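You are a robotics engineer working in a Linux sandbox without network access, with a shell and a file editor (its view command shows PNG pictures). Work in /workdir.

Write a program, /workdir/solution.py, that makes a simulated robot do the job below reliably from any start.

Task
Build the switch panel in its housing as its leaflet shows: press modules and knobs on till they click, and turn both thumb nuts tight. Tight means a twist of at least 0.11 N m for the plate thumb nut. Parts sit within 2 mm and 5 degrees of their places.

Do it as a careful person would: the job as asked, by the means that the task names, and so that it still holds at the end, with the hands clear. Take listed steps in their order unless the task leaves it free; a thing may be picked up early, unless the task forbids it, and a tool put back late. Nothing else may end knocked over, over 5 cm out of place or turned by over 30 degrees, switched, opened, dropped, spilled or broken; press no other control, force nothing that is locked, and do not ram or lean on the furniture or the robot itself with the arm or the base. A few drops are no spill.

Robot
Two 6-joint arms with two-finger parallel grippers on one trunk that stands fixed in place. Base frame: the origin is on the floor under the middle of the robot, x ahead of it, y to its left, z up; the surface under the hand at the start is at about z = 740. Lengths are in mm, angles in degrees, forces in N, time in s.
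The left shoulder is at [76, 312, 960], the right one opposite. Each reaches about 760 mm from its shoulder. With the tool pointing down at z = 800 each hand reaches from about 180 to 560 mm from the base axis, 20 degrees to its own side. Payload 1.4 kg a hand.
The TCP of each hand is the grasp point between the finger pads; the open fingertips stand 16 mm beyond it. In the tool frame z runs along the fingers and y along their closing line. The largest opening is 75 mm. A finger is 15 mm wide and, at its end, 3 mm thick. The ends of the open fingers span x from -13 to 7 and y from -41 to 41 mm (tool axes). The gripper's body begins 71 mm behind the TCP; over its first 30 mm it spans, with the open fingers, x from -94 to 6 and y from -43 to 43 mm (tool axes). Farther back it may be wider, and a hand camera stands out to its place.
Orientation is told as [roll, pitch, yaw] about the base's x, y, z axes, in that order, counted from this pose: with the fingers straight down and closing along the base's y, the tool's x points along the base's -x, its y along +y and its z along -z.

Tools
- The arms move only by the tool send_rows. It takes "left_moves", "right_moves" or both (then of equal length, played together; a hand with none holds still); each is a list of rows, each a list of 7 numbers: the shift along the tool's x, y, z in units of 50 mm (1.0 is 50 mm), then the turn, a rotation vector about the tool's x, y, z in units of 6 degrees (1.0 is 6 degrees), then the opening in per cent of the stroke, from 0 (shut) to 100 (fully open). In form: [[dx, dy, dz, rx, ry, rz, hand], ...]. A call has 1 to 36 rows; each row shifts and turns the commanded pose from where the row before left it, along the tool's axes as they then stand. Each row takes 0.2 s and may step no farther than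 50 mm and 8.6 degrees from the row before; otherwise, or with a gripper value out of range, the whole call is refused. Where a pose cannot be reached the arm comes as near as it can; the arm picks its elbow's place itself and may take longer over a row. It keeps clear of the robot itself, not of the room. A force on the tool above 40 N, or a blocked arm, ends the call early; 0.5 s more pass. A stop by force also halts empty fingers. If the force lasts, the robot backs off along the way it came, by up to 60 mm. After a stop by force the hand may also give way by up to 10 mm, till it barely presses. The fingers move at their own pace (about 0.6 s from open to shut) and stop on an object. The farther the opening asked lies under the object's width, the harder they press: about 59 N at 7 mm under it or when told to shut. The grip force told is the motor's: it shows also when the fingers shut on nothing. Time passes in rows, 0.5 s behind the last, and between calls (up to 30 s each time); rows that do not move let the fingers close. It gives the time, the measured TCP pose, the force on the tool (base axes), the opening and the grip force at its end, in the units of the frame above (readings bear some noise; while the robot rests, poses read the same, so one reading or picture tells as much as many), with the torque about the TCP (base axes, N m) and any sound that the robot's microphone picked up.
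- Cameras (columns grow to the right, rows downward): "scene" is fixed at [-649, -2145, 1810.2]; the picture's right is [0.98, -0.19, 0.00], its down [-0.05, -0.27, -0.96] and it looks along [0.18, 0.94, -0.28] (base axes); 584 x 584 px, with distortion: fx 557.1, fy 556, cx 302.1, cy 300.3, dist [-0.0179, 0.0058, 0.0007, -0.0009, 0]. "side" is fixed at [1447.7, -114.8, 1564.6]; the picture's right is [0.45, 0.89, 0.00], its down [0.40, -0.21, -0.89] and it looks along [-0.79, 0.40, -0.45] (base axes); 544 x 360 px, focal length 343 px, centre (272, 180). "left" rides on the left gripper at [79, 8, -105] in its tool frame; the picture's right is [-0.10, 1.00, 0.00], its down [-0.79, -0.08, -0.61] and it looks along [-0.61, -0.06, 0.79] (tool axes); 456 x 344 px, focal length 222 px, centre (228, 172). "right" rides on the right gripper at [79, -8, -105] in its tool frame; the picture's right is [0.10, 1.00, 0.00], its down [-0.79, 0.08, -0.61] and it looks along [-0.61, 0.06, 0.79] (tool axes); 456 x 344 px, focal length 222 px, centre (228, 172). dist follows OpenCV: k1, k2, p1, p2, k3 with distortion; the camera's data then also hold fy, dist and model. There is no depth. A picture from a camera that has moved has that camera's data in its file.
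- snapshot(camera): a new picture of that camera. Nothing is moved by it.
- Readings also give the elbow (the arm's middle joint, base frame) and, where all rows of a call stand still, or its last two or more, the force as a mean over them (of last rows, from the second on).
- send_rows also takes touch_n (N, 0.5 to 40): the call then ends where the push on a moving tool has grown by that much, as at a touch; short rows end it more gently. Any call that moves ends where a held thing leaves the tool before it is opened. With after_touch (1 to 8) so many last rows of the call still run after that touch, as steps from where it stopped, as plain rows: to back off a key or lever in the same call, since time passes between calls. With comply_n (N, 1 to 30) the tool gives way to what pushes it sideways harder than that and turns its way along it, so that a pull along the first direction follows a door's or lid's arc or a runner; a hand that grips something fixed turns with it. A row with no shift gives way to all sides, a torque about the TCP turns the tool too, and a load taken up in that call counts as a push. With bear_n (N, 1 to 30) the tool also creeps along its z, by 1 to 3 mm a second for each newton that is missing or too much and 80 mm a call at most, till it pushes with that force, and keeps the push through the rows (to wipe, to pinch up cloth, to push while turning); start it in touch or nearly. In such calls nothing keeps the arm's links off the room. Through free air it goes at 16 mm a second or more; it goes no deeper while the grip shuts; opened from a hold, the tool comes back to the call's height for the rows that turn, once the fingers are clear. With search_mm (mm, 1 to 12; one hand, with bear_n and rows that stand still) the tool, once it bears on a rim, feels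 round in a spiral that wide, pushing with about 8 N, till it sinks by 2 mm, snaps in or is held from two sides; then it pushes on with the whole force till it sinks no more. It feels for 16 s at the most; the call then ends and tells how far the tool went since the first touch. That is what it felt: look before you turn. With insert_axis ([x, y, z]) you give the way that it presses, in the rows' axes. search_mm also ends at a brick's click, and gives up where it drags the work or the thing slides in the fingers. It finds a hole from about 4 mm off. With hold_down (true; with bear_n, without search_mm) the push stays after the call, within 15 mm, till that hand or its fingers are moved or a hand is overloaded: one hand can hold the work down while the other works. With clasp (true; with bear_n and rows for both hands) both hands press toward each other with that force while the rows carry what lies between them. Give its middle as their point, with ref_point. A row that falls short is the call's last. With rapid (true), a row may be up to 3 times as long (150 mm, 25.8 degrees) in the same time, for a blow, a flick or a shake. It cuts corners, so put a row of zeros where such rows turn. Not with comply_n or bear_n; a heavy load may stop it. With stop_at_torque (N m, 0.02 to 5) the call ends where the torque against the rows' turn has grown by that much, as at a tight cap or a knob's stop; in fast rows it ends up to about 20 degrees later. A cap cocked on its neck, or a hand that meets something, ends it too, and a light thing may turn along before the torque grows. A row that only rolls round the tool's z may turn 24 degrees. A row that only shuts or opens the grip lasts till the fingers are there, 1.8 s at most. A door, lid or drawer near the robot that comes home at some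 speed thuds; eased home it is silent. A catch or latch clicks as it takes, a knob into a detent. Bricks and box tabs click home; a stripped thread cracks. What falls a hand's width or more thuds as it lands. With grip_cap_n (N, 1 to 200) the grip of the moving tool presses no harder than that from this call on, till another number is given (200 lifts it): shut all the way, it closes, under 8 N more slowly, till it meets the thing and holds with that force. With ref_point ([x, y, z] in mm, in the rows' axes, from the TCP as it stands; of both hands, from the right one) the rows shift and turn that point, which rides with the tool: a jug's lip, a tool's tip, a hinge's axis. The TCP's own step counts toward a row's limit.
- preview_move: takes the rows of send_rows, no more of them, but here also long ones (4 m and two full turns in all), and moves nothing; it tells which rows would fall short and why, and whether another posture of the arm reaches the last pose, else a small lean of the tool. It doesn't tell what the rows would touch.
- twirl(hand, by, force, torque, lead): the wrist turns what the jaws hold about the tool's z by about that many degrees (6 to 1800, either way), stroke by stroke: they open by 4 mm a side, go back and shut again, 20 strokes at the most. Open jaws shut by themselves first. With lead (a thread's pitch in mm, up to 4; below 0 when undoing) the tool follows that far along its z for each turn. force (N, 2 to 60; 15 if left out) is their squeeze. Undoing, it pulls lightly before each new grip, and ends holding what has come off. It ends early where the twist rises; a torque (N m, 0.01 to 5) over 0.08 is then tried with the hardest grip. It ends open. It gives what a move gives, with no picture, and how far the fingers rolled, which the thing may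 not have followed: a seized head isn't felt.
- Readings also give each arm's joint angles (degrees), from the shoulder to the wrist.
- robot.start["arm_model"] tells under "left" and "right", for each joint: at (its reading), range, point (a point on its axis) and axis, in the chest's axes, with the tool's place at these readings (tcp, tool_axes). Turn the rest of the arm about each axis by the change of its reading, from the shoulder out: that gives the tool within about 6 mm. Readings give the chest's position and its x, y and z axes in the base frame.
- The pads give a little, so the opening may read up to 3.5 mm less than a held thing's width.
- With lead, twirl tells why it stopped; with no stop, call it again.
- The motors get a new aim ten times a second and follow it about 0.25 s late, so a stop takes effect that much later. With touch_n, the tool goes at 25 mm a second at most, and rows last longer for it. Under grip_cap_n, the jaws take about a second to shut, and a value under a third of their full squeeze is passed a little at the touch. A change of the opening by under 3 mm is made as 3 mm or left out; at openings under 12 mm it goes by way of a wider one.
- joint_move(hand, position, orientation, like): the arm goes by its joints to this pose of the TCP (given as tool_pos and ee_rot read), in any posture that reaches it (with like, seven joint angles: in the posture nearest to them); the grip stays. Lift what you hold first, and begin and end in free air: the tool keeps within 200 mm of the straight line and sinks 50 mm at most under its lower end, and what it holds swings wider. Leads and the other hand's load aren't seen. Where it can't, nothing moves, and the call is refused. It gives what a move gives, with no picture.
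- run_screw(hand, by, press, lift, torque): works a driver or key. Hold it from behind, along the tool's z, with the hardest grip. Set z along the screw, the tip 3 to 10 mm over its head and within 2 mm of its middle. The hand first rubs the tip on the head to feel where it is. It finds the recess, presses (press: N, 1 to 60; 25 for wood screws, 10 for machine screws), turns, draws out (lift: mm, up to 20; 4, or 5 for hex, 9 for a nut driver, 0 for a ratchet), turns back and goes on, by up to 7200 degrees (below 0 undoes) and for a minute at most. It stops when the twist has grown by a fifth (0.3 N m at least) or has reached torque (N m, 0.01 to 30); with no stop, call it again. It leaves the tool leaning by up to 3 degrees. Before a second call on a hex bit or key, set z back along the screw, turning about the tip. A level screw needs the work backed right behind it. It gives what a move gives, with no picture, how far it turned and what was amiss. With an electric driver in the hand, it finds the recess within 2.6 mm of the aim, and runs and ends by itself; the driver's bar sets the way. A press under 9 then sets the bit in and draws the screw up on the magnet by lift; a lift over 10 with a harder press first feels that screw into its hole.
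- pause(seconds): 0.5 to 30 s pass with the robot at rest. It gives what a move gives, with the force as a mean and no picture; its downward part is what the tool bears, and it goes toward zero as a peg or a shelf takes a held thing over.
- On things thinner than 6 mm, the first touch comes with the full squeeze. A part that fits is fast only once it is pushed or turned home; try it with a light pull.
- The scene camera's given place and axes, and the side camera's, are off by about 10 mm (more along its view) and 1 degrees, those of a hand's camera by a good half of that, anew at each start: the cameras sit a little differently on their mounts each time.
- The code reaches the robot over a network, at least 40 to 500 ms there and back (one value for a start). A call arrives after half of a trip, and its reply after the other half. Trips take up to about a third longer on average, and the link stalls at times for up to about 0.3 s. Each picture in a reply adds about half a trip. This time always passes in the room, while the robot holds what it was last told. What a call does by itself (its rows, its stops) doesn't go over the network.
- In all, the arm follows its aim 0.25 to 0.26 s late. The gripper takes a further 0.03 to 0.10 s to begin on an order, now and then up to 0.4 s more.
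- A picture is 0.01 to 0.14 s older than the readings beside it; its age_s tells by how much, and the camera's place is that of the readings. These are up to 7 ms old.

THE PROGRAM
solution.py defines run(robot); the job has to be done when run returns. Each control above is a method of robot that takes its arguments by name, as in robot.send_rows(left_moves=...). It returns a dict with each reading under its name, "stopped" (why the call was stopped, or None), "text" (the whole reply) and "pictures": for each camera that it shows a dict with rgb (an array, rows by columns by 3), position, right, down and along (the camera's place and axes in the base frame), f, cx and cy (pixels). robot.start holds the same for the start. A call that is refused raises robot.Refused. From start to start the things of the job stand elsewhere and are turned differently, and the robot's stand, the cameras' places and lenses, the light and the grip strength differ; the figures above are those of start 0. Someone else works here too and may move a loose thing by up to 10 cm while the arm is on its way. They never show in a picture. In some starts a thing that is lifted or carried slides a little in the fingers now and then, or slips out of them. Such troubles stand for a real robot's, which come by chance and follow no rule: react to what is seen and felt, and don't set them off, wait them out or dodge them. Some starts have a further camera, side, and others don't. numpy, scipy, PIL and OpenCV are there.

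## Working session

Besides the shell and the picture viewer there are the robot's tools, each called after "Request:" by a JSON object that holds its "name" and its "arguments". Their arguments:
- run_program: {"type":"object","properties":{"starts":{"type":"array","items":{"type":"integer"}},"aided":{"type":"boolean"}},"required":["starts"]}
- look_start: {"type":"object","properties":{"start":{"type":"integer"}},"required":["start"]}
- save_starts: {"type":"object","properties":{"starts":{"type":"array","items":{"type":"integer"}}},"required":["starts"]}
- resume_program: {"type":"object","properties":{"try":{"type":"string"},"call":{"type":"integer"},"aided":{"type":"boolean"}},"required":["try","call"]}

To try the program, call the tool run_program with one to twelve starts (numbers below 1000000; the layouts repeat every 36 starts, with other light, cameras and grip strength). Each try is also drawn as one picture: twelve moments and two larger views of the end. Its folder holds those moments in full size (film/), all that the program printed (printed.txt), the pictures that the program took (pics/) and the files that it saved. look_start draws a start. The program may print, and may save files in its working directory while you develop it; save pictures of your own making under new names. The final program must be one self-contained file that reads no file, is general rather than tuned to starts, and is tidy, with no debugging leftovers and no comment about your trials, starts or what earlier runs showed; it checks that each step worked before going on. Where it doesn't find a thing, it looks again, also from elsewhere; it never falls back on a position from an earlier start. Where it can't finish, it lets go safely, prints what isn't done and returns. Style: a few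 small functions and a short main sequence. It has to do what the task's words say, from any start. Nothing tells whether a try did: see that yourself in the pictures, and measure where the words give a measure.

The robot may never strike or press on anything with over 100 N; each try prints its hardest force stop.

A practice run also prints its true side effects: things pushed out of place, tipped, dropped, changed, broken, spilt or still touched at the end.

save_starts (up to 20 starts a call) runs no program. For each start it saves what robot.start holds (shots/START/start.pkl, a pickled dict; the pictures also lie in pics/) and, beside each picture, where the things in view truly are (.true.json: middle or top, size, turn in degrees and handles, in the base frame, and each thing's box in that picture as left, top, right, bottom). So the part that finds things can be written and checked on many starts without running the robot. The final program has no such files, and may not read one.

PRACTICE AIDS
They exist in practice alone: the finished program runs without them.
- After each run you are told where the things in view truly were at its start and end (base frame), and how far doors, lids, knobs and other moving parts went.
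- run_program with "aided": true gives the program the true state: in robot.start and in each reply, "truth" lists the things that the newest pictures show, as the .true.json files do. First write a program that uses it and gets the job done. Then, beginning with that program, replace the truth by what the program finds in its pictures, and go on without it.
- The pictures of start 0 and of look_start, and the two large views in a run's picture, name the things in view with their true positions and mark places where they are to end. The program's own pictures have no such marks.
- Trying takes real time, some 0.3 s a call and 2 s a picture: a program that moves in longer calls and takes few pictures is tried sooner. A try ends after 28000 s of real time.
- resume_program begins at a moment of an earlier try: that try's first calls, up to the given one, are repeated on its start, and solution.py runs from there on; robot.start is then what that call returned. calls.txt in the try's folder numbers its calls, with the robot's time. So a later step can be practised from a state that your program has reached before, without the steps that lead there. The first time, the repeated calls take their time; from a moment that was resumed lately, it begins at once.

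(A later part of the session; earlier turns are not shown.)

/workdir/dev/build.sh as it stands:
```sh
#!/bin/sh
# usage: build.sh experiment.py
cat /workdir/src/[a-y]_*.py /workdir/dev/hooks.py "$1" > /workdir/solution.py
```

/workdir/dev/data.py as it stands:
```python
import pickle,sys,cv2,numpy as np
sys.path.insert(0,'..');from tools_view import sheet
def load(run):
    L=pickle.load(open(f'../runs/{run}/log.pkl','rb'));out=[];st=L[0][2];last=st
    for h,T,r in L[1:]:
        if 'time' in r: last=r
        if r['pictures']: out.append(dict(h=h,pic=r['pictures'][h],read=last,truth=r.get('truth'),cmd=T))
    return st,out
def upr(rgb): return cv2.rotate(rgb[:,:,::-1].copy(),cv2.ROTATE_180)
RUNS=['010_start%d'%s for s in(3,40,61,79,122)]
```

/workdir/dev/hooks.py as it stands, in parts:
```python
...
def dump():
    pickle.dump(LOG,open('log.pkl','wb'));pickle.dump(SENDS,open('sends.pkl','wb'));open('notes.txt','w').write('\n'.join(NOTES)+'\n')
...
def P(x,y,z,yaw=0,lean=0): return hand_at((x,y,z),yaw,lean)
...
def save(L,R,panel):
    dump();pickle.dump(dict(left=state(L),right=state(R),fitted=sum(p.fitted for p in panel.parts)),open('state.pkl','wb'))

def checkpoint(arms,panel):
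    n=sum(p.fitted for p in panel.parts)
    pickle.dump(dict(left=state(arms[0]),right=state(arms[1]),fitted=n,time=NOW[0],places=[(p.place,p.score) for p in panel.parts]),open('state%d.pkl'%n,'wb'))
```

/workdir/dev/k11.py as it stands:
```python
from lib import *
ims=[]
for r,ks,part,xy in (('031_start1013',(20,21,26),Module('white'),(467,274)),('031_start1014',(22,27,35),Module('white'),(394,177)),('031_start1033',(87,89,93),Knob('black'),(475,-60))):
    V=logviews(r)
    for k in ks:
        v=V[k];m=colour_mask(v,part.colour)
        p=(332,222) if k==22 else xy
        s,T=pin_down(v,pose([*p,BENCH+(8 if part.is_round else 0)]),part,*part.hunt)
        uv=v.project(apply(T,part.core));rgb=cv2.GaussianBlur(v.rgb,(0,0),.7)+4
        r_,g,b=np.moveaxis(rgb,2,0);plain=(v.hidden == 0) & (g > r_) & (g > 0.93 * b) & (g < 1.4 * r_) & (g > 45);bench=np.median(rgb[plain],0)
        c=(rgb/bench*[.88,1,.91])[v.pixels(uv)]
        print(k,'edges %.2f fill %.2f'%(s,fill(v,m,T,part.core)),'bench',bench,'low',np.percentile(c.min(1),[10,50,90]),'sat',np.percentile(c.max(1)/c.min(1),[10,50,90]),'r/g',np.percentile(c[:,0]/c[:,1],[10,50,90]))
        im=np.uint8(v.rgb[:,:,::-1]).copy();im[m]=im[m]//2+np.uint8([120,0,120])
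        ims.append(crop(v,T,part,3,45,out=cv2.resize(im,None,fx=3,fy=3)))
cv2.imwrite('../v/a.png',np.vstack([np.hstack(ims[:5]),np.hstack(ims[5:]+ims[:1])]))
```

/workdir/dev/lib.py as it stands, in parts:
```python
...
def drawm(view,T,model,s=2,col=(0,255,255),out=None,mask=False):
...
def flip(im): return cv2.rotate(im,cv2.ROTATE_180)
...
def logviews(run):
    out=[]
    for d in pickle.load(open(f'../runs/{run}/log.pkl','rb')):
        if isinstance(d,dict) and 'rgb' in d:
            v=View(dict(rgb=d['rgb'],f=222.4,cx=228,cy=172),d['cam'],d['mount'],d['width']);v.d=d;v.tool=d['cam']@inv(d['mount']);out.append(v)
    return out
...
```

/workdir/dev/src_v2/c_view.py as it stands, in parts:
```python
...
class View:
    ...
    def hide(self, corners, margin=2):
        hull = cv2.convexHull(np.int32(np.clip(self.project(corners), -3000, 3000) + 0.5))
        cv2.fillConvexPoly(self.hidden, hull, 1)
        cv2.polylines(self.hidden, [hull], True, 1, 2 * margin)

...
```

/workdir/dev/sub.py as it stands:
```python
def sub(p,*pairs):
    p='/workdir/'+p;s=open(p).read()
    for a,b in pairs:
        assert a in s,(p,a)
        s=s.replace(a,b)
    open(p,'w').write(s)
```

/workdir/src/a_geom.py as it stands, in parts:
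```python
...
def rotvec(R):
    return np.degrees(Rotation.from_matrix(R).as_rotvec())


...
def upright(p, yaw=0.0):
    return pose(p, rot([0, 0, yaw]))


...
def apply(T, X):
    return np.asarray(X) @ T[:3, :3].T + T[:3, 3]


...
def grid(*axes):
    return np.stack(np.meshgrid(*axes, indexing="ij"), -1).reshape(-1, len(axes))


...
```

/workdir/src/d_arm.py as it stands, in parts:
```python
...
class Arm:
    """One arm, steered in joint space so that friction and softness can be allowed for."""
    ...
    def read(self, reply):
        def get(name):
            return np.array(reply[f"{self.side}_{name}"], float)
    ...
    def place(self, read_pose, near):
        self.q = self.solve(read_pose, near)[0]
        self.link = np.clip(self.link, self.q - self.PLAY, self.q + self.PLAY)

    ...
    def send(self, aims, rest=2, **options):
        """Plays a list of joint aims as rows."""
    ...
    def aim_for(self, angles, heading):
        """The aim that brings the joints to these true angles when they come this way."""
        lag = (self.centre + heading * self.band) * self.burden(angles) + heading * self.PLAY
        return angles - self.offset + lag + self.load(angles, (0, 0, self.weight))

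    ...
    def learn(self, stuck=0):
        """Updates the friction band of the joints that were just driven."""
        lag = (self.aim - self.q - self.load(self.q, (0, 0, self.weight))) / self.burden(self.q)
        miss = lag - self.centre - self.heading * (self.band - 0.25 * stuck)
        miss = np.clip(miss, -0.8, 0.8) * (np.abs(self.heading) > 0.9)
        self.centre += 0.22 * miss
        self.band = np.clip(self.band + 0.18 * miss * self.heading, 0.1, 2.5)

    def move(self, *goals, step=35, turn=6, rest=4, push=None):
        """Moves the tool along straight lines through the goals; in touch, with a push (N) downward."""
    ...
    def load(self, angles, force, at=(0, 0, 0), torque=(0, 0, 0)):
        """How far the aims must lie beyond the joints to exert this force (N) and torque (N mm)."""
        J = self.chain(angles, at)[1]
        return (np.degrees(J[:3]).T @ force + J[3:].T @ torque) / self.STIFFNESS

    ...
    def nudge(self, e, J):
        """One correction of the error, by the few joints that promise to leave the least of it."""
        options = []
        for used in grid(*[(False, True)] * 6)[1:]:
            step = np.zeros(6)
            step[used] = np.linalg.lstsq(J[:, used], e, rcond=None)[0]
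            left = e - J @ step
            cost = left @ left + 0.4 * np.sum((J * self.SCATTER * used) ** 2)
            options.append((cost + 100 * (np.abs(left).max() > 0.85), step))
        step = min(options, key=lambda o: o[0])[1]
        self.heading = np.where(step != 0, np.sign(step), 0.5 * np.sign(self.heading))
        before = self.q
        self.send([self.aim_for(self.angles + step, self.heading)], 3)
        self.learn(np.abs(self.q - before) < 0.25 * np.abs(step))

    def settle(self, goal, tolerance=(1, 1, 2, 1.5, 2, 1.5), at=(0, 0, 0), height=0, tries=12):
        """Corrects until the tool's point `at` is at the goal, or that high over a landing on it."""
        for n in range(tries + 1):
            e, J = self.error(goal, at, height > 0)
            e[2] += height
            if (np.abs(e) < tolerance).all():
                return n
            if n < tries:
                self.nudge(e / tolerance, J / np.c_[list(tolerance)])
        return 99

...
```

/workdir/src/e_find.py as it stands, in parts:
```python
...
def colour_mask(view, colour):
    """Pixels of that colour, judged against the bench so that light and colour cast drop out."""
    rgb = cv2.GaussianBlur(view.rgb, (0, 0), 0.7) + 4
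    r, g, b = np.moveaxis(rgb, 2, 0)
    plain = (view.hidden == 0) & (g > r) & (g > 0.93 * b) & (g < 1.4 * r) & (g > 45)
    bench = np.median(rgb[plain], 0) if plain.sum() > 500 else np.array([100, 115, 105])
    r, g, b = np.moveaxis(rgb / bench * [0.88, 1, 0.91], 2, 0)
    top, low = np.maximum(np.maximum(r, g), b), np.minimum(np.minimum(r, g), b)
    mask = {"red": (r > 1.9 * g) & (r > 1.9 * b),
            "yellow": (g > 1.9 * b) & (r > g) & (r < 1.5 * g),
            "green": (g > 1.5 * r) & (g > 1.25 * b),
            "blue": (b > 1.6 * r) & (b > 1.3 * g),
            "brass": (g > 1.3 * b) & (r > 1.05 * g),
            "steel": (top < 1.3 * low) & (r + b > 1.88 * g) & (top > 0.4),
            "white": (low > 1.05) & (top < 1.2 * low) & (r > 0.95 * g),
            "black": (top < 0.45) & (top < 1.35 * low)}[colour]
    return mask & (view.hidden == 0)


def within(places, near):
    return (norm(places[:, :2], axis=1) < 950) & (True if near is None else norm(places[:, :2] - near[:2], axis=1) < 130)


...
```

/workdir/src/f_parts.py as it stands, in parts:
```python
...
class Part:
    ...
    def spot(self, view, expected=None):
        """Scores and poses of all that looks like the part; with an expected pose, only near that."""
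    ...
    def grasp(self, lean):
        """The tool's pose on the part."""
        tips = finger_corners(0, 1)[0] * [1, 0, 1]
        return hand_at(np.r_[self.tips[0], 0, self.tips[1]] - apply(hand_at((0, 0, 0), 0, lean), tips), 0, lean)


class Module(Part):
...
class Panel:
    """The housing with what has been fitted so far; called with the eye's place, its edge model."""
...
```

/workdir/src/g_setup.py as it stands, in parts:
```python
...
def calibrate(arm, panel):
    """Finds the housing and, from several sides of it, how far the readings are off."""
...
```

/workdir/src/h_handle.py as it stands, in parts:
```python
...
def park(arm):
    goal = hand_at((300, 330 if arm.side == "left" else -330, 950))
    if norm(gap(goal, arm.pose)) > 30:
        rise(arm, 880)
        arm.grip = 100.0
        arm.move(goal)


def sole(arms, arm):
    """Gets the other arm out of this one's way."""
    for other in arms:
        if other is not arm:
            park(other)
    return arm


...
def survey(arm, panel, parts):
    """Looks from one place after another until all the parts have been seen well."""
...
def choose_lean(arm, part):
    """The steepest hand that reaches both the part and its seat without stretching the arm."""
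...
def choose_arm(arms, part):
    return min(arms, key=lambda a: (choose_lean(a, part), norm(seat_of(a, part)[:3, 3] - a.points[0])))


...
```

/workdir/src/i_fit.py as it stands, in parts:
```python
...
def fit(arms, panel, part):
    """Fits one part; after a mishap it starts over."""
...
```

View /workdir/v/a.png

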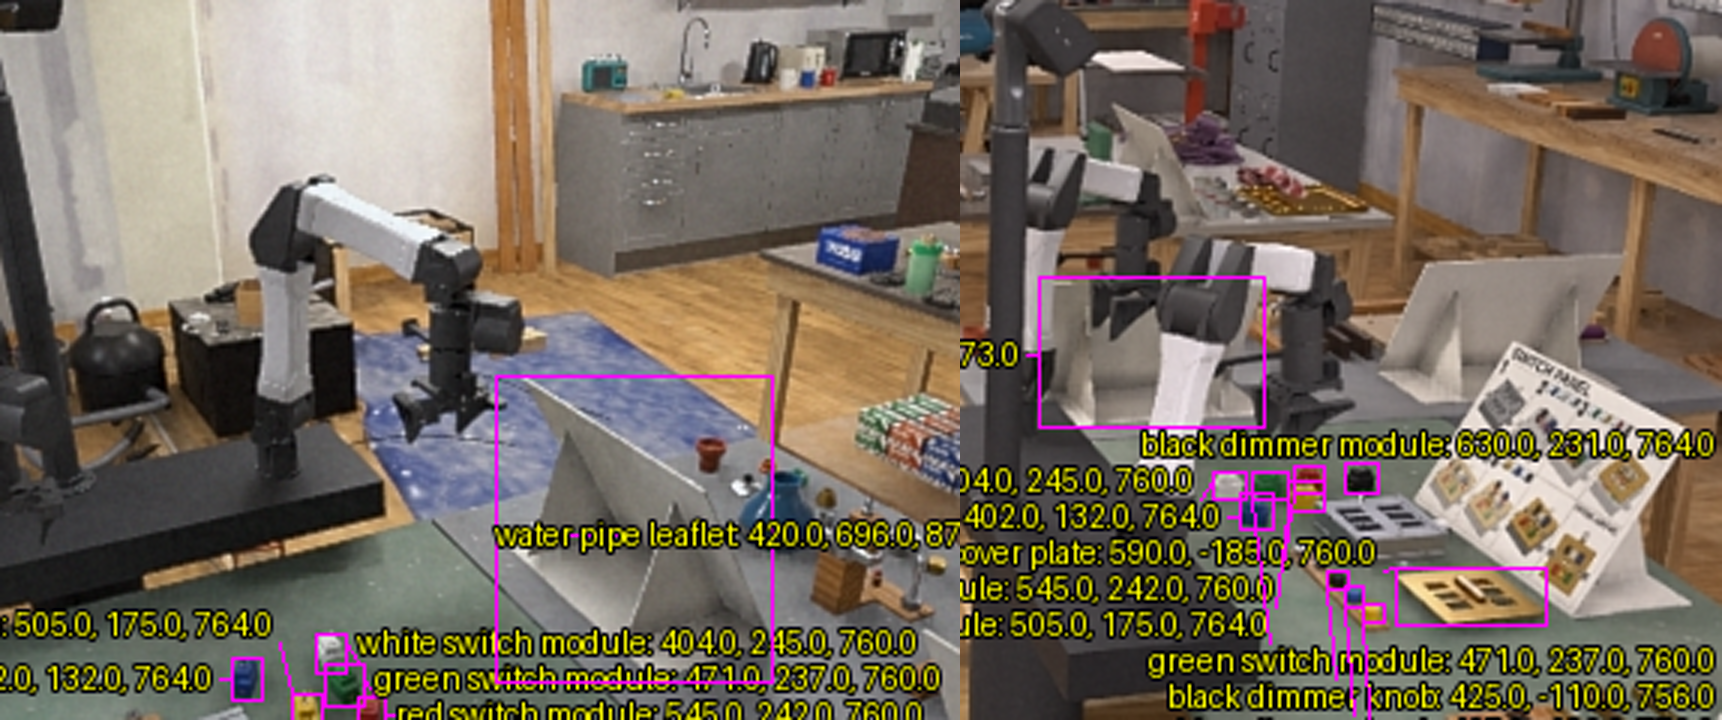

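```bash
cd /workdir; cat > dev/e21.py <<'EOF'
def run(robot):
    arm=Arm(robot,'left')
    def pv(T):
        D=inv(arm.command)@T
        r=robot.preview_move(left_moves=[[*map(float,D[:3,3]/50),*map(float,rotvec(D[:3,:3])/6),100]])
        return r
    arm.move(P(400,220,880,0,30))
    for x in (400,330,280):
        r=pv(P(x,220,780,0,38));print(x,{k:v for k,v in r.items() if k!='pictures'})
    out=[]
    for lean in (-30,0,20,38,53):
      for z in (765,810,850):
        row=[]
        for x in range(400,199,-20):
            t=pv(P(x,220,z,0,lean))['text'];out.append((lean,z,x,t))
    pickle.dump(out,open('pv.pkl','wb'))
EOF
sh dev/build.sh dev/e21.py
```

```text
(no output)
```

Request:
{"name": "run_program", "arguments": {"starts": [1014]}}

```text
start 1014: the program ran to its end; ended at 13 s after 169 calls; force stops 0; side effects: none; picture: runs/032_start1014/film.png
truly, at the start (base frame, mm): brass cover plate middle [590.0, -185.0, 760.0], turned -90.0 degrees; black dimmer module middle [638.0, 179.0, 764.0], turned -78.0 degrees; white switch module middle [332.0, 222.0, 760.0], turned -91.0 degrees; blue dimmer module middle [548.0, 243.0, 764.0], turned -68.0 degrees; red switch module middle [658.0, 258.0, 760.0], turned -102.0 degrees; yellow dimmer module middle [513.0, 176.0, 764.0], turned -108.0 degrees; green switch module middle [362.0, 129.0, 760.0], turned -88.0 degrees; plate thumb nut middle [431.0, -18.0, 755.0], turned -83.0 degrees; plate thumb nut middle [432.0, -67.0, 755.0], turned -82.0 degrees; black dimmer knob middle [425.0, -110.0, 756.0], turned -90.0 degrees; blue dimmer knob middle [425.0, -162.0, 756.0], turned -90.0 degrees; yellow dimmer knob middle [429.0, -227.0, 756.0], turned -90.0 degrees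; water pipe leaflet middle [420.0, 696.0, 873.0], turned 180.0 degrees
truly, at the end (base frame, mm): brass cover plate middle [590.0, -185.0, 760.0], turned -90.0 degrees; black dimmer module middle [638.0, 179.0, 764.0], turned -78.0 degrees; white switch module middle [332.0, 222.0, 760.0], turned -91.0 degrees; blue dimmer module middle [548.0, 243.0, 764.0], turned -68.0 degrees; red switch module middle [658.0, 258.0, 760.0], turned -102.0 degrees; yellow dimmer module middle [513.0, 176.0, 764.0], turned -108.0 degrees; green switch module middle [362.0, 129.0, 760.0], turned -88.0 degrees; plate thumb nut middle [431.0, -18.0, 755.0], turned -83.0 degrees; plate thumb nut middle [432.0, -67.0, 755.0], turned -82.0 degrees; black dimmer knob middle [425.0, -110.0, 756.0], turned -90.0 degrees; blue dimmer knob middle [425.0, -162.0, 756.0], turned -90.0 degrees; yellow dimmer knob middle [429.0, -227.0, 756.0], turned -90.0 degrees; switch panel leaflet middle [808.0, 109.0, 873.0], turned -89.0 degrees
400 {'stopped': None, 'text': 'every row is in reach', 'every row is in reach': ''}
330 {'stopped': None, 'text': 'every row is in reach', 'every row is in reach': ''}
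280 {'stopped': None, 'text': "left hand would fall short: row 1 (row 1: the arm would meet the robot's body; short by 51.0 mm and 3.0 degrees; no clear posture reaches the last pose from here; it does with the tool turned by [0.0, 30.0, 0.0] degrees about the base axes)", 'left hand would fall short': "row 1 (row 1: the arm would meet the robot's body; short by 51.0 mm and 3.0 degrees; no clear posture reaches the last pose from here; it does with the tool turned by [0.0, 30.0, 0.0] degrees about the base axes)"}
```

```bash
cd /workdir; python - <<'EOF'
import pickle,re,collections
o=pickle.load(open('runs/032_start1014/pv.pkl','rb'))
kinds={}
rows=collections.OrderedDict()
for lean,z,x,t in o:
    k=re.sub(r'-?\d+\.?\d*','#',t);c=kinds.setdefault(k,len(kinds));rows.setdefault((lean,z),[]).append(c)
for k,c in kinds.items(): print(c,k[:400])
for k,v in rows.items(): print(k,v)
EOF
```

```text
0 every row is in reach
1 left hand would fall short: row # (row #: joint # at its end (# is at the shoulder); short by # mm and # degrees; no clear posture reaches the last pose from here; it does with the tool turned by [#, #, #] degrees about the base axes)
2 left hand would fall short: row # (row #: the arm would meet the robot's body; short by # mm and # degrees; no clear posture reaches the last pose from here; it does with the tool turned by [#, #, #] degrees about the base axes)
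3 left hand would fall short: row # (row #: the arm would meet the robot's body; short by # mm and # degrees; no clear posture reaches the last pose from here)
(-30, 765) [0, 0, 0, 0, 0, 0, 0, 0, 0, 0, 0]
(-30, 810) [0, 0, 0, 0, 0, 0, 0, 0, 0, 0, 0]
(-30, 850) [1, 0, 0, 0, 0, 0, 0, 0, 0, 0, 0]
(0, 765) [0, 0, 0, 0, 0, 0, 0, 0, 0, 0, 0]
(0, 810) [0, 0, 0, 0, 0, 0, 0, 0, 0, 0, 0]
(0, 850) [0, 0, 0, 0, 0, 0, 0, 0, 0, 0, 0]
(20, 765) [0, 0, 0, 0, 0, 2, 2, 2, 2, 2, 2]
(20, 810) [0, 0, 0, 0, 0, 0, 0, 0, 0, 2, 2]
(20, 850) [0, 0, 0, 0, 0, 0, 0, 0, 0, 0, 0]
(38, 765) [0, 0, 0, 0, 0, 2, 2, 3, 3, 3, 3]
(38, 810) [0, 0, 0, 0, 0, 2, 2, 2, 2, 2, 2]
(38, 850) [0, 0, 0, 0, 0, 0, 0, 0, 2, 2, 2]
(53, 765) [0, 0, 0, 0, 0, 2, 3, 3, 3, 3, 3]
(53, 810) [0, 0, 0, 0, 2, 2, 2, 2, 2, 3, 3]
(53, 850) [0, 0, 0, 0, 2, 2, 2, 2, 2, 2, 2]
```

```bash
cd /workdir/dev; cat > truth.py <<'EOF'
import glob,json,pickle,numpy as np
def layout(n):
    out={}
    for f in sorted(glob.glob(f'/workdir/shots/{n%36}/**/*.true.json',recursive=True)):
        d=json.load(open(f));L=d if isinstance(d,list) else d.get('things',d)
        for t in L:
            k=t['name']+(' %d'%round(t['centre'][1]) if 'thumb' in t['name'] else '');out[k]=t
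    return out
EOF
cat > k12.py <<'EOF'
from lib import *
from truth import layout
class R: pass
st=pickle.load(open('../shots/0/start.pkl','rb'));r=R();r.start=st
arms=[Arm(r,'left'),Arm(r,'right')]
for n in range(36):
    L=layout(n);pl=[t for k,t in L.items() if 'cover plate' in k][0]['centre'];H=upright((pl[0]-30,pl[1]+215,783))
    for a in arms: a.housing=H
    panel=Panel();row=[]
    mods={k.split()[0]:t for k,t in L.items() if 'module' in k}
    for i,m in enumerate(panel.modules):
        if m.colour not in mods: row.append('   --   ');continue
        t=mods[m.colour];m.place=inv(H)@upright((*t['centre'][:2],740),(t['yaw']+180)%180-90)
        a=choose_arm(arms,m);l=choose_lean(a,m);T=H@m.place@m.grasp(l)
        stub=apply(T,(110,0,-150));cam=apply(T,(88,0,-98))
        near=min([norm(cam[:2]-mods[o.colour]['centre'][:2]) for o in panel.modules[i+1:] if o.colour in mods]+[999])
        row.append('%s%d x%3d s%3d%s'%(a.side[0],l,t['centre'][0],stub[0],' cam%d,%d'%(near,cam[2]) if near<50 else ''))
    print(n,H[:2,3],' | '.join(row))
EOF
python k12.py
```

```text
0 [560.  30.] l41 x402 s240 | l35 x404 s222 | l32 x630 s454 cam35,819 | l32 x471 s294 | l32 x505 s329 | l32 x545 s394
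1 [560.  30.] r41 x394 s205 | l35 x405 s230 | l32 x567 s390 cam7,819 | l32 x444 s267 | l32 x540 s384 | l32 x478 s304
2 [560.  30.] l41 x420 s267 | l35 x535 s355 | l32 x614 s447 cam28,819 | l32 x445 s269 | l32 x466 s303 | l32 x619 s466
3 [610.  30.] r47 x461 s306 | l44 x523 s360 cam47,791 | l47 x714 s523 cam41,784 | l35 x452 s271 | l32 x540 s363 | l32 x589 s411
4 [560.  80.] l32 x371 s196 | l32 x449 s296 | l32 x642 s496 | l32 x376 s212 | l32 x479 s316 | l32 x602 s451
5 [560.  30.] r41 x362 s187 | l35 x491 s320 | l35 x658 s484 cam25,812 | l32 x466 s296 | l32 x545 s378 | l32 x632 s463
6 [560.  30.] l41 x548 s373 | l35 x332 s150 | l32 x638 s464 cam24,819 | r32 x362 s184 | l32 x513 s344 | l32 x658 s484
7 [560.  30.] r41 x383 s200 | l35 x369 s190 | l32 x543 s365 | l32 x584 s408 cam28,819 | l32 x470 s332 | l41 x695 s514
8 [560.  30.] r41 x459 s292 | l35 x389 s216 | l32 x603 s447 cam48,819 | l32 x453 s278 | l32 x562 s390 | l32 x630 s465
9 [560.  30.] r41 x419 s246 | l35 x379 s200 | l32 x542 s394 | r32 x341 s166 | l32 x621 s456 | l32 x639 s461
10 [560.  30.] r41 x401 s237 | l35 x481 s316 | l32 x597 s423 cam27,819 | l32 x489 s320 | l32 x516 s355 | l32 x554 s376
11 [560.  80.] l32 x398 s241 | l32 x522 s358 | l32 x539 s364 | l32 x464 s299 | l32 x437 s284 | l41 x693 s522
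12 [560.  30.] r41 x452 s290 | l35 x360 s179 | l32 x549 s373 cam18,819 | l32 x412 s236 | l32 x632 s478 | l32 x488 s322
13 [560.  30.] l41 x441 s263 | l35 x417 s273 | l32 x636 s461 cam46,819 | r32 x355 s189 | l32 x614 s436 | l32 x539 s391
14 [560.  30.] l41 x451 s296 | l35 x444 s283 | l35 x658 s499 cam43,812 | l32 x428 s271 | l32 x582 s409 | l32 x647 s499
15 [560.  30.] r41 x394 s205 | l35 x480 s319 | l32 x573 s404 cam43,819 | l32 x492 s318 | l32 x603 s426 | l32 x528 s364
16 [560.  30.] r41 x369 s180 | l35 x461 s297 | l32 x636 s462 cam47,819 | r32 x403 s226 | l32 x571 s393 | l32 x552 s377
17 [560.  80.] l32 x406 s240 | l32 x336 s198 | l32 x588 s411 | l32 x374 s226 | l32 x642 s472 | l32 x526 s353
18 [560.  30.] r41 x373 s192 | l35 x397 s232 | l35 x645 s487 cam39,812 | l32 x563 s387 | l32 x469 s294 | l32 x639 s469
19 [560.  80.] l32 x427 s276 | l32 x362 s185 | l32 x640 s462 cam20,819 | l32 x488 s322 | l32 x659 s494 | l32 x567 s390
20 [560.  30.] r41 x432 s262 | l35 x388 s207 | l32 x540 s365 | l32 x556 s379 | l32 x516 s351 | l32 x489 s315
21 [560.  30.] r41 x369 s216 | l35 x431 s259 | l32 x639 s475 | l32 x442 s279 | l32 x642 s465 | l32 x506 s329
22 [560.  30.] r41 x391 s221 | l35 x421 s242 | l32 x572 s395 | l32 x496 s325 | l32 x603 s436 | l32 x571 s406
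23 [560.  30.] r41 x464 s315 | l35 x499 s348 | l38 x668 s500 | l32 x455 s282 | l32 x634 s460 | l32 x577 s426
24 [560.  30.] l41 x452 s263 | l35 x404 s223 | l32 x544 s368 cam42,819 | l32 x446 s280 | l32 x560 s388 | l32 x634 s457
25 [610.  80.] l44 x480 s304 | l41 x518 s337 | l38 x694 s508 | l32 x472 s306 | l32 x557 s382 | l32 x599 s431
26 [560.  30.] r41 x453 s265 | l35 x548 s366 | l32 x538 s366 | l32 x535 s360 | l32 x633 s455 | l35 x657 s486
27 [560.  30.] r41 x377 s197 | l35 x368 s214 | l32 x634 s459 cam32,819 | l32 x473 s314 | l32 x562 s416 | l32 x603 s439
28 [560.  30.] l41 x463 s275 | l35 x396 s249 | l32 x567 s390 | r32 x379 s209 | l32 x640 s463 | l32 x560 s384
29 [610.  80.] l44 x413 s241 | l41 x420 s233 | l38 x500 s325 | l32 x508 s347 | l32 x640 s465 | l32 x648 s473
30 [560.  30.] l41 x445 s262 | l35 x398 s227 |    --    | l32 x487 s345 | l32 x536 s359 | l32 x651 s480
31 [560.  30.] l41 x430 s255 | l35 x378 s208 | l32 x643 s479 | l32 x462 s316 | l32 x629 s459 | l32 x563 s385
32 [560.  30.] r41 x433 s244 | l35 x340 s187 | l44 x673 s512 | l32 x564 s397 cam28,819 | l32 x562 s418 | l32 x461 s304
33 [560.  30.] l41 x420 s250 | l35 x576 s398 cam35,812 | l32 x647 s494 | l32 x547 s369 | l32 x588 s415 | l32 x480 s315
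34 [560.  30.] r41 x455 s270 | l35 x469 s292 | l32 x654 s479 cam33,819 | l32 x407 s230 | l32 x558 s401 | l32 x544 s366
35 [560.  30.] r41 x455 s272 | l35 x361 s197 | l32 x567 s395 | l32 x525 s349 | l32 x542 s375 | l32 x596 s433
```

```bash
cd /workdir/dev; cat > k13.py <<'EOF'
from lib import *
from truth import layout
import multiprocessing as mp
def one(r):
    n=int(r.split('start')[1]);L=layout(n);V=logviews(r);panel=Panel();out=[]
    notes=open(f'../runs/{r}/notes.txt').read().split('\n');last=int([l for l in notes if '=====' in l][0].split()[1])
    for k,v in enumerate(V[:last+1]):
        if v.d['housing'] is None: continue
        v.hide(apply(v.d['housing'], grid([-73, 73], [-73, 73], [-43, 2])))
        for p in panel.parts[:8]+panel.knobs:
            true=[t['centre'] for name,t in L.items() if all(w in name for w in p.name.split())]
            for s,T in p.spot(v):
                d=min([norm(T[:2,3]-t[:2]) for t in true]+[999])
                out.append((r,k,p.name,s-p.sure,d,T[:3,3]))
    return out
if __name__=='__main__':
    runs=[r.split('/')[-1] for r in sorted(glob.glob('../runs/031_*')+glob.glob('../runs/02[1-4]_*')) if 'calibrated' in open(r+'/notes.txt').read()]+sys.argv[1:]
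    res=sum(mp.Pool(2).map(one,runs),[])
    for name in dict.fromkeys(x[2] for x in res):
        good=[x[3] for x in res if x[2]==name and x[4]<18];bad=sorted([x for x in res if x[2]==name and x[4]>=18],key=lambda x:-x[3])
        print('%-14s good n=%d'%(name,len(good)),np.percentile(good,[10,30,50,90]),'bad n=%d'%len(bad),[(x[0][4:],x[1],round(float(x[3]),2),np.int32(x[5][:2]).tolist()) for x in bad[:2]])
EOF
time python k13.py; cat > /tmp/e.py <<'EOF'
import sys; sys.path.insert(0,'/workdir/dev')
from sub import sub
sub('src/e_find.py',
('''(low > 1.05) & (top < 1.2 * low) & (r > 0.95 * g),''','''(top < low * np.where(low > 1.05, 1.2, 1.08)) & (low > 0.7) & (r > 0.94 * g),'''),
('''(top < 0.45) & (top < 1.35 * low)}''','''(top < 1.4 * low) & (top < np.where(r + b > 1.95 * g, 0.7, 0.45))}'''))
EOF
python /tmp/e.py; python k13.py | grep 'white\|black'; python k11.py | cut -c1-25
```

```text
blue module    good n=28 [0.29 0.34 0.37 0.43] bad n=38 [('start1033', 16, -0.11, [464, 124]), ('start169', 16, -0.15, [462, 123])]
black module   good n=15 [-0.05  0.14  0.22  0.3 ] bad n=100 [('start1009', 7, 0.35, [559, 251]), ('start1014', 7, 0.34, [627, 197])]
green module   good n=21 [0.06 0.23 0.3  0.43] bad n=3 [('start1012', 10, -0.3, [374, 221]), ('start1009', 7, -0.33, [426, 203])]
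yellow module  good n=26 [0.03 0.27 0.38 0.45] bad n=111 [('start1014', 5, 0.46, [498, 188]), ('start1014', 7, 0.45, [501, 191])]
cover plate    good n=38 [0.15 0.19 0.21 0.26] bad n=55 [('start1014', 15, 0.04, [577, -200]), ('start169', 8, -0.17, [567, -450])]
thumb nut      good n=49 [0.17 0.23 0.26 0.32] bad n=2 [('start1033', 17, -0.04, [499, 350]), ('start140', 8, -0.21, [542, -62])]
yellow knob    good n=27 [-0.05  0.16  0.19  0.25] bad n=73 [('start1033', 10, -0.09, [523, 225]), ('start140', 8, -0.13, [898, -87])]
blue knob      good n=33 [0.24 0.28 0.28 0.28] bad n=3 [('start1014', 7, -0.48, [527, 231]), ('start169', 16, -0.72, [464, 111])]
black knob     good n=30 [0.17 0.22 0.24 0.28] bad n=73 [('start1033', 16, 0.01, [681, 284]), ('start1033', 17, -0.04, [684, 287])]
white module   good n=15 [-0.08  0.09  0.3   0.36] bad n=73 [('start169', 6, 0.05, [770, 369]), ('start169', 10, 0.05, [524, 388])]
red module     good n=12 [0.05 0.3  0.35 0.4 ] bad n=7 [('start1014', 7, 0.4, [646, 279]), ('start1014', 5, 0.32, [639, 270])]
black module   good n=16 [-0.    0.16  0.22  0.31] bad n=108 [('start1014', 7, 0.36, [627, 197]), ('start1009', 7, 0.34, [559, 251])]
black knob     good n=33 [0.11 0.22 0.24 0.28] bad n=82 [('start1033', 17, 0.01, [684, 287]), ('start169', 17, -0.1, [705, 285])]
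white module   good n=16 [0.07 0.35 0.37 0.39] bad n=63 [('start140', 9, 0.17, [556, 541]), ('start1033', 10, 0.14, [502, 351])]
20 edges 0.73 fill 0.98 b
21 edges 0.76 fill 0.97 b
26 edges 0.68 fill 0.98 b
22 edges 0.86 fill 0.98 b
27 edges 0.93 fill 0.97 b
35 edges 0.91 fill 0.97 b
87 edges 1.00 fill 0.96 b
89 edges 1.00 fill 0.96 b
93 edges 1.00 fill 0.96 b
real	1m23.081s
user	2m25.281s
sys	0m3.613s
```

```bash
cd /workdir/dev; ls ../runs | grep 140; cat > k14.py <<'EOF'
from lib import *
r=[r.split('/')[-1] for r in sorted(glob.glob('../runs/02[1-4]_start140')) if 'calibrated' in open(r+'/notes.txt').read()][-1]
V=logviews(r);p=Module('white');ims=[]
for k in (9,10):
    v=V[k];v.hide(apply(v.d['housing'], grid([-73, 73], [-73, 73], [-43, 2])));m=colour_mask(v,'white')
    im=np.uint8(v.rgb[:,:,::-1]).copy();im[m]=im[m]//2+np.uint8([120,0,120]);out=cv2.resize(im,None,fx=2,fy=2)
    for s,T in p.spot(v):
        print(k,round(s,2),T[:3,3])
        if s>.4: drawm(v,T,p,2,out=out)
    ims.append(flip(out))
cv2.imwrite('../v/a.png',np.hstack(ims))
EOF
python k14.py
```

```text
023_start140
024_start140
025_start140
026_start140
027_start140
9 0.29 [345.51 152.97 739.91]
9 0.67 [556.27 541.42 739.64]Traceback (most recent call last):
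  File "/workdir/dev/k14.py", line 5, in <module>
    v=V[k];v.hide(apply(v.d['housing'], grid([-73, 73], [-73, 73], [-43, 2])));m=colour_mask(v,'white')
                  ~~~~~^^^^^^^^^^^^^^^^^^^^^^^^^^^^^^^^^^^^^^^^^^^^^^^^^^^^^^
  File "/workdir/src/a_geom.py", line 61, in apply
    return np.asarray(X) @ T[:3, :3].T + T[:3, 3]
                           ~^^^^^^^^
TypeError: 'NoneType' object is not subscriptable
```

View /workdir/v/a.png

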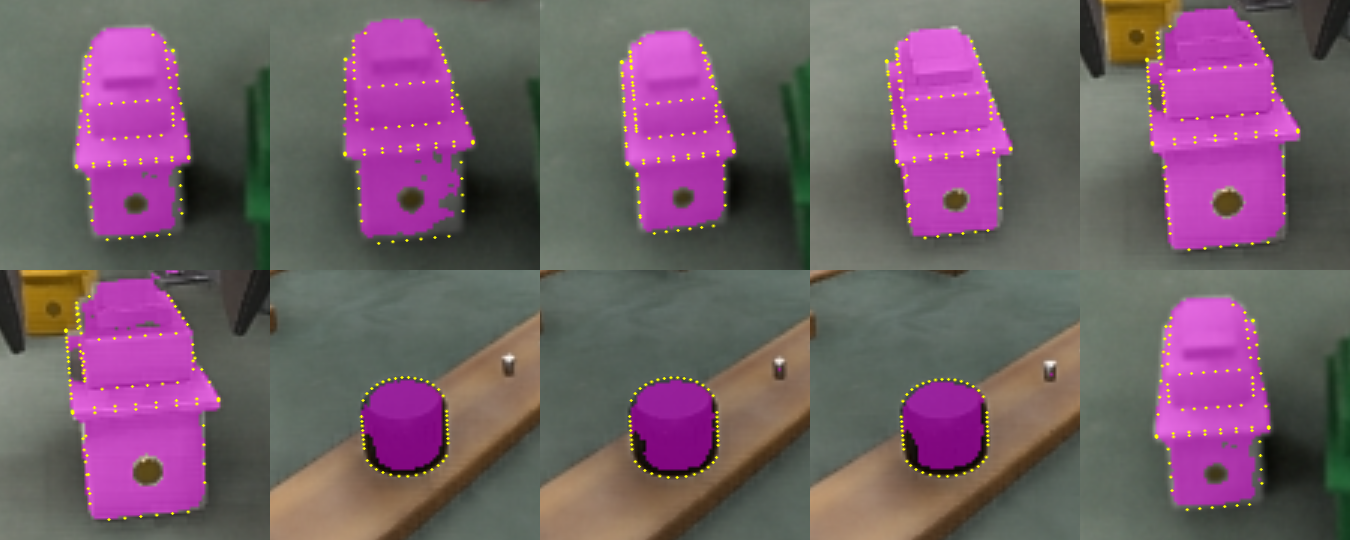

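```bash
cd /workdir/dev; cat > /tmp/e.py <<'EOF'
import sys; sys.path.insert(0,'/workdir/dev')
from sub import sub
sub('src/e_find.py',
('''    return (norm(places[:, :2], axis=1) < 950) & (True if near is None else norm(places[:, :2] - near[:2], axis=1) < 130)
''','''    """Which places lie in the work area and, if a point is given, near that."""
    inside = (norm(places[:, :2], axis=1) < 950) & (np.abs(places[:, 1] - 40) < 450)
    return inside if near is None else inside & (norm(places[:, :2] - near[:2], axis=1) < 130)
'''))
sub('src/d_arm.py',
('''        self.send([self.aim_for(self.angles + step, self.heading)], 3)
        self.learn(np.abs(self.q - before) < 0.25 * np.abs(step))
''','''        done = self.send([self.aim_for(self.angles + step, self.heading)], 3)
        if done:
            self.learn(np.abs(self.q - before) < 0.25 * np.abs(step))
        return done
'''),
('''            if (np.abs(e) < tolerance).all():
                return n
            if n < tries:
                self.nudge(e / tolerance, J / np.c_[list(tolerance)])
''','''            if (np.abs(e) < tolerance).all():
                return n
            if n == tries or not self.nudge(e / tolerance, J / np.c_[list(tolerance)]):
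                break
'''))
EOF
python /tmp/e.py; cat > m3.py <<'EOF'
def run(robot):
    arms, panel = [Arm(robot, "left"), Arm(robot, "right")], Panel()
    try:
        for arm in reversed(arms):
            calibrate(sole(arms, arm), panel)
            survey(arm, panel, panel.parts)
        for part in panel.modules:
            fit(arms, panel, part)
            checkpoint(arms, panel)
    except Failed as problem:
        print("Not done:", problem)
    finally:
        save(*arms, panel)
    for arm in arms:
        park(arm)
EOF
cd ..; sh dev/build.sh dev/m3.py; cat > dev/odd.py <<'EOF'
"""odd events of the runs with this prefix"""
import sys,glob,re
for r in sorted(glob.glob('/workdir/runs/'+sys.argv[1]+'*')):
    L=open(r+'/notes.txt').read().split('\n');out=[];part='';tries=0;seen=set()
    for l in L:
        w=l.split()
        if len(w)<3: continue
        nums=[float(x) for x in re.findall(r'-?\d+\.?\d*',' '.join(w[3:]))]
        if w[2]=='=====':
            if tries>2: out.append('%s: %d tries'%(part,tries))
            part=' '.join(w[3:5]);tries=0
            if part in seen and part!='thumb nut': out.append('%s again %s'%(w[0],part))
            seen.add(part)
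        if w[2]=='settled': tries+=1
        if w[2] in('STOP','SLIPPED','REACH'): out.append('%s v%s %s %s'%(w[0],w[1],part,re.sub(r'stopped in |\(the readings.*|; the commanded.*','',' '.join(w[2:]))[:75]))
        if w[2]=='spot' and (nums[1]<0.05 or max(map(abs,nums[2:4]))>14): out.append('%s v%s %s spot %s %s %s'%(w[0],w[1],part,w[3],w[4],nums[2:4]))
        if w[2]=='measure' and (nums[0]<.55 or max(map(abs,nums[1:4]))>1.6): out.append('%s v%s %s measure %s %s'%(w[0],w[1],part,w[3],nums[1:7]))
        if w[2]=='settled' and max(nums[2:4])>90: out.append('%s %s unsettled'%(w[0],part))
    print(r.split('/')[-1],'t=%s'%[l for l in L if l.strip()][-1].split()[0]);
    for o in out[:int(sys.argv[2]) if len(sys.argv)>2 else 10]: print('    ',o)
EOF
python dev/odd.py 031 8
```

```text
031_start1009 t=2096
     81 v12 blue module STOP None [-4. -10.4 -0.5]
     81 v12 blue module REACH
     105 v15 blue module STOP None [-0.6 -0.4 3.1]
     1227 v57 thumb nut spot 65 0.28 [3.6, -34.9]
     1861 v64 thumb nut STOP row 7 (right hand): the held thing left the tool
     blue knob: 3 tries
031_start1010 t=201
     87 v15 blue module STOP row 7 (left hand): the held thing left the tool
     90 v15 blue module SLIPPED
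     96 again blue module
     143 v27 blue module spot 65 -0.02 [-10.8, 15.9]
     201 v39 blue module spot 65 -0.08 [-0.2, 1.0]
031_start1012 t=2058
     1219 v62 thumb nut spot 65 0.16 [-0.7, -35.6]
     blue knob: 3 tries
031_start1013 t=184
     109 v17 blue module STOP row 4 (right hand): the force on the tool passed its limit at 40 N 
     130 v19 white module spot 30 0.12 [-20.9, -75.0]
     138 v21 white module spot 30 -0.26 [-1.2, -1.2]
     148 v23 white module spot 65 0.01 [1.8, 0.1]
     151 v24 white module spot 30 -0.23 [0.6, 1.9]
     161 v26 white module spot 65 -0.08 [1.9, 0.3]
     171 v28 white module spot 65 -0.01 [1.9, 0.5]
     181 v30 white module spot 65 0.00 [1.3, 0.0]
031_start1014 t=242
     128 v21 white module STOP None [-0.3 -1.3 2. ]
     128 v21 white module REACH
     132 v22 white module STOP row 2 (left hand): the force on the tool passed its limit at 54 N 
     133 v22 white module STOP row 4 (left hand): the force on the tool passed its limit at 48 N 
     135 v22 white module STOP row 4 (left hand): the force on the tool passed its limit at 49 N 
     136 v22 white module STOP row 4 (left hand): the force on the tool passed its limit at 48 N 
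     137 v22 white module STOP row 4 (left hand): the force on the tool passed its limit at 48 N 
     138 v22 white module STOP row 4 (left hand): the force on the tool passed its limit at 47 N 
031_start1033 t=1951
     335 v43 red module spot 65 0.34 [4.1, -14.3]
     437 v55 cover plate spot 0 0.02 [-0.6, 0.7]
     1085 v65 thumb nut spot 65 0.27 [8.5, -55.3]
     1105 v69 thumb nut measure 0.69 [-0.8, 0.1, -3.3, -0.0, -0.0, -0.0]
     1110 v70 thumb nut measure 0.76 [0.9, 2.2, -0.1, -0.0, -0.0, 0.0]
     1115 v71 thumb nut measure 0.62 [1.4, 2.4, -1.1, -0.0, 0.1, -0.0]
     1117 v72 thumb nut measure 0.68 [-1.8, -2.9, 1.1, 0.1, -0.0, 0.0]
     1696 v73 thumb nut STOP row 7 (left hand): the held thing left the tool
```

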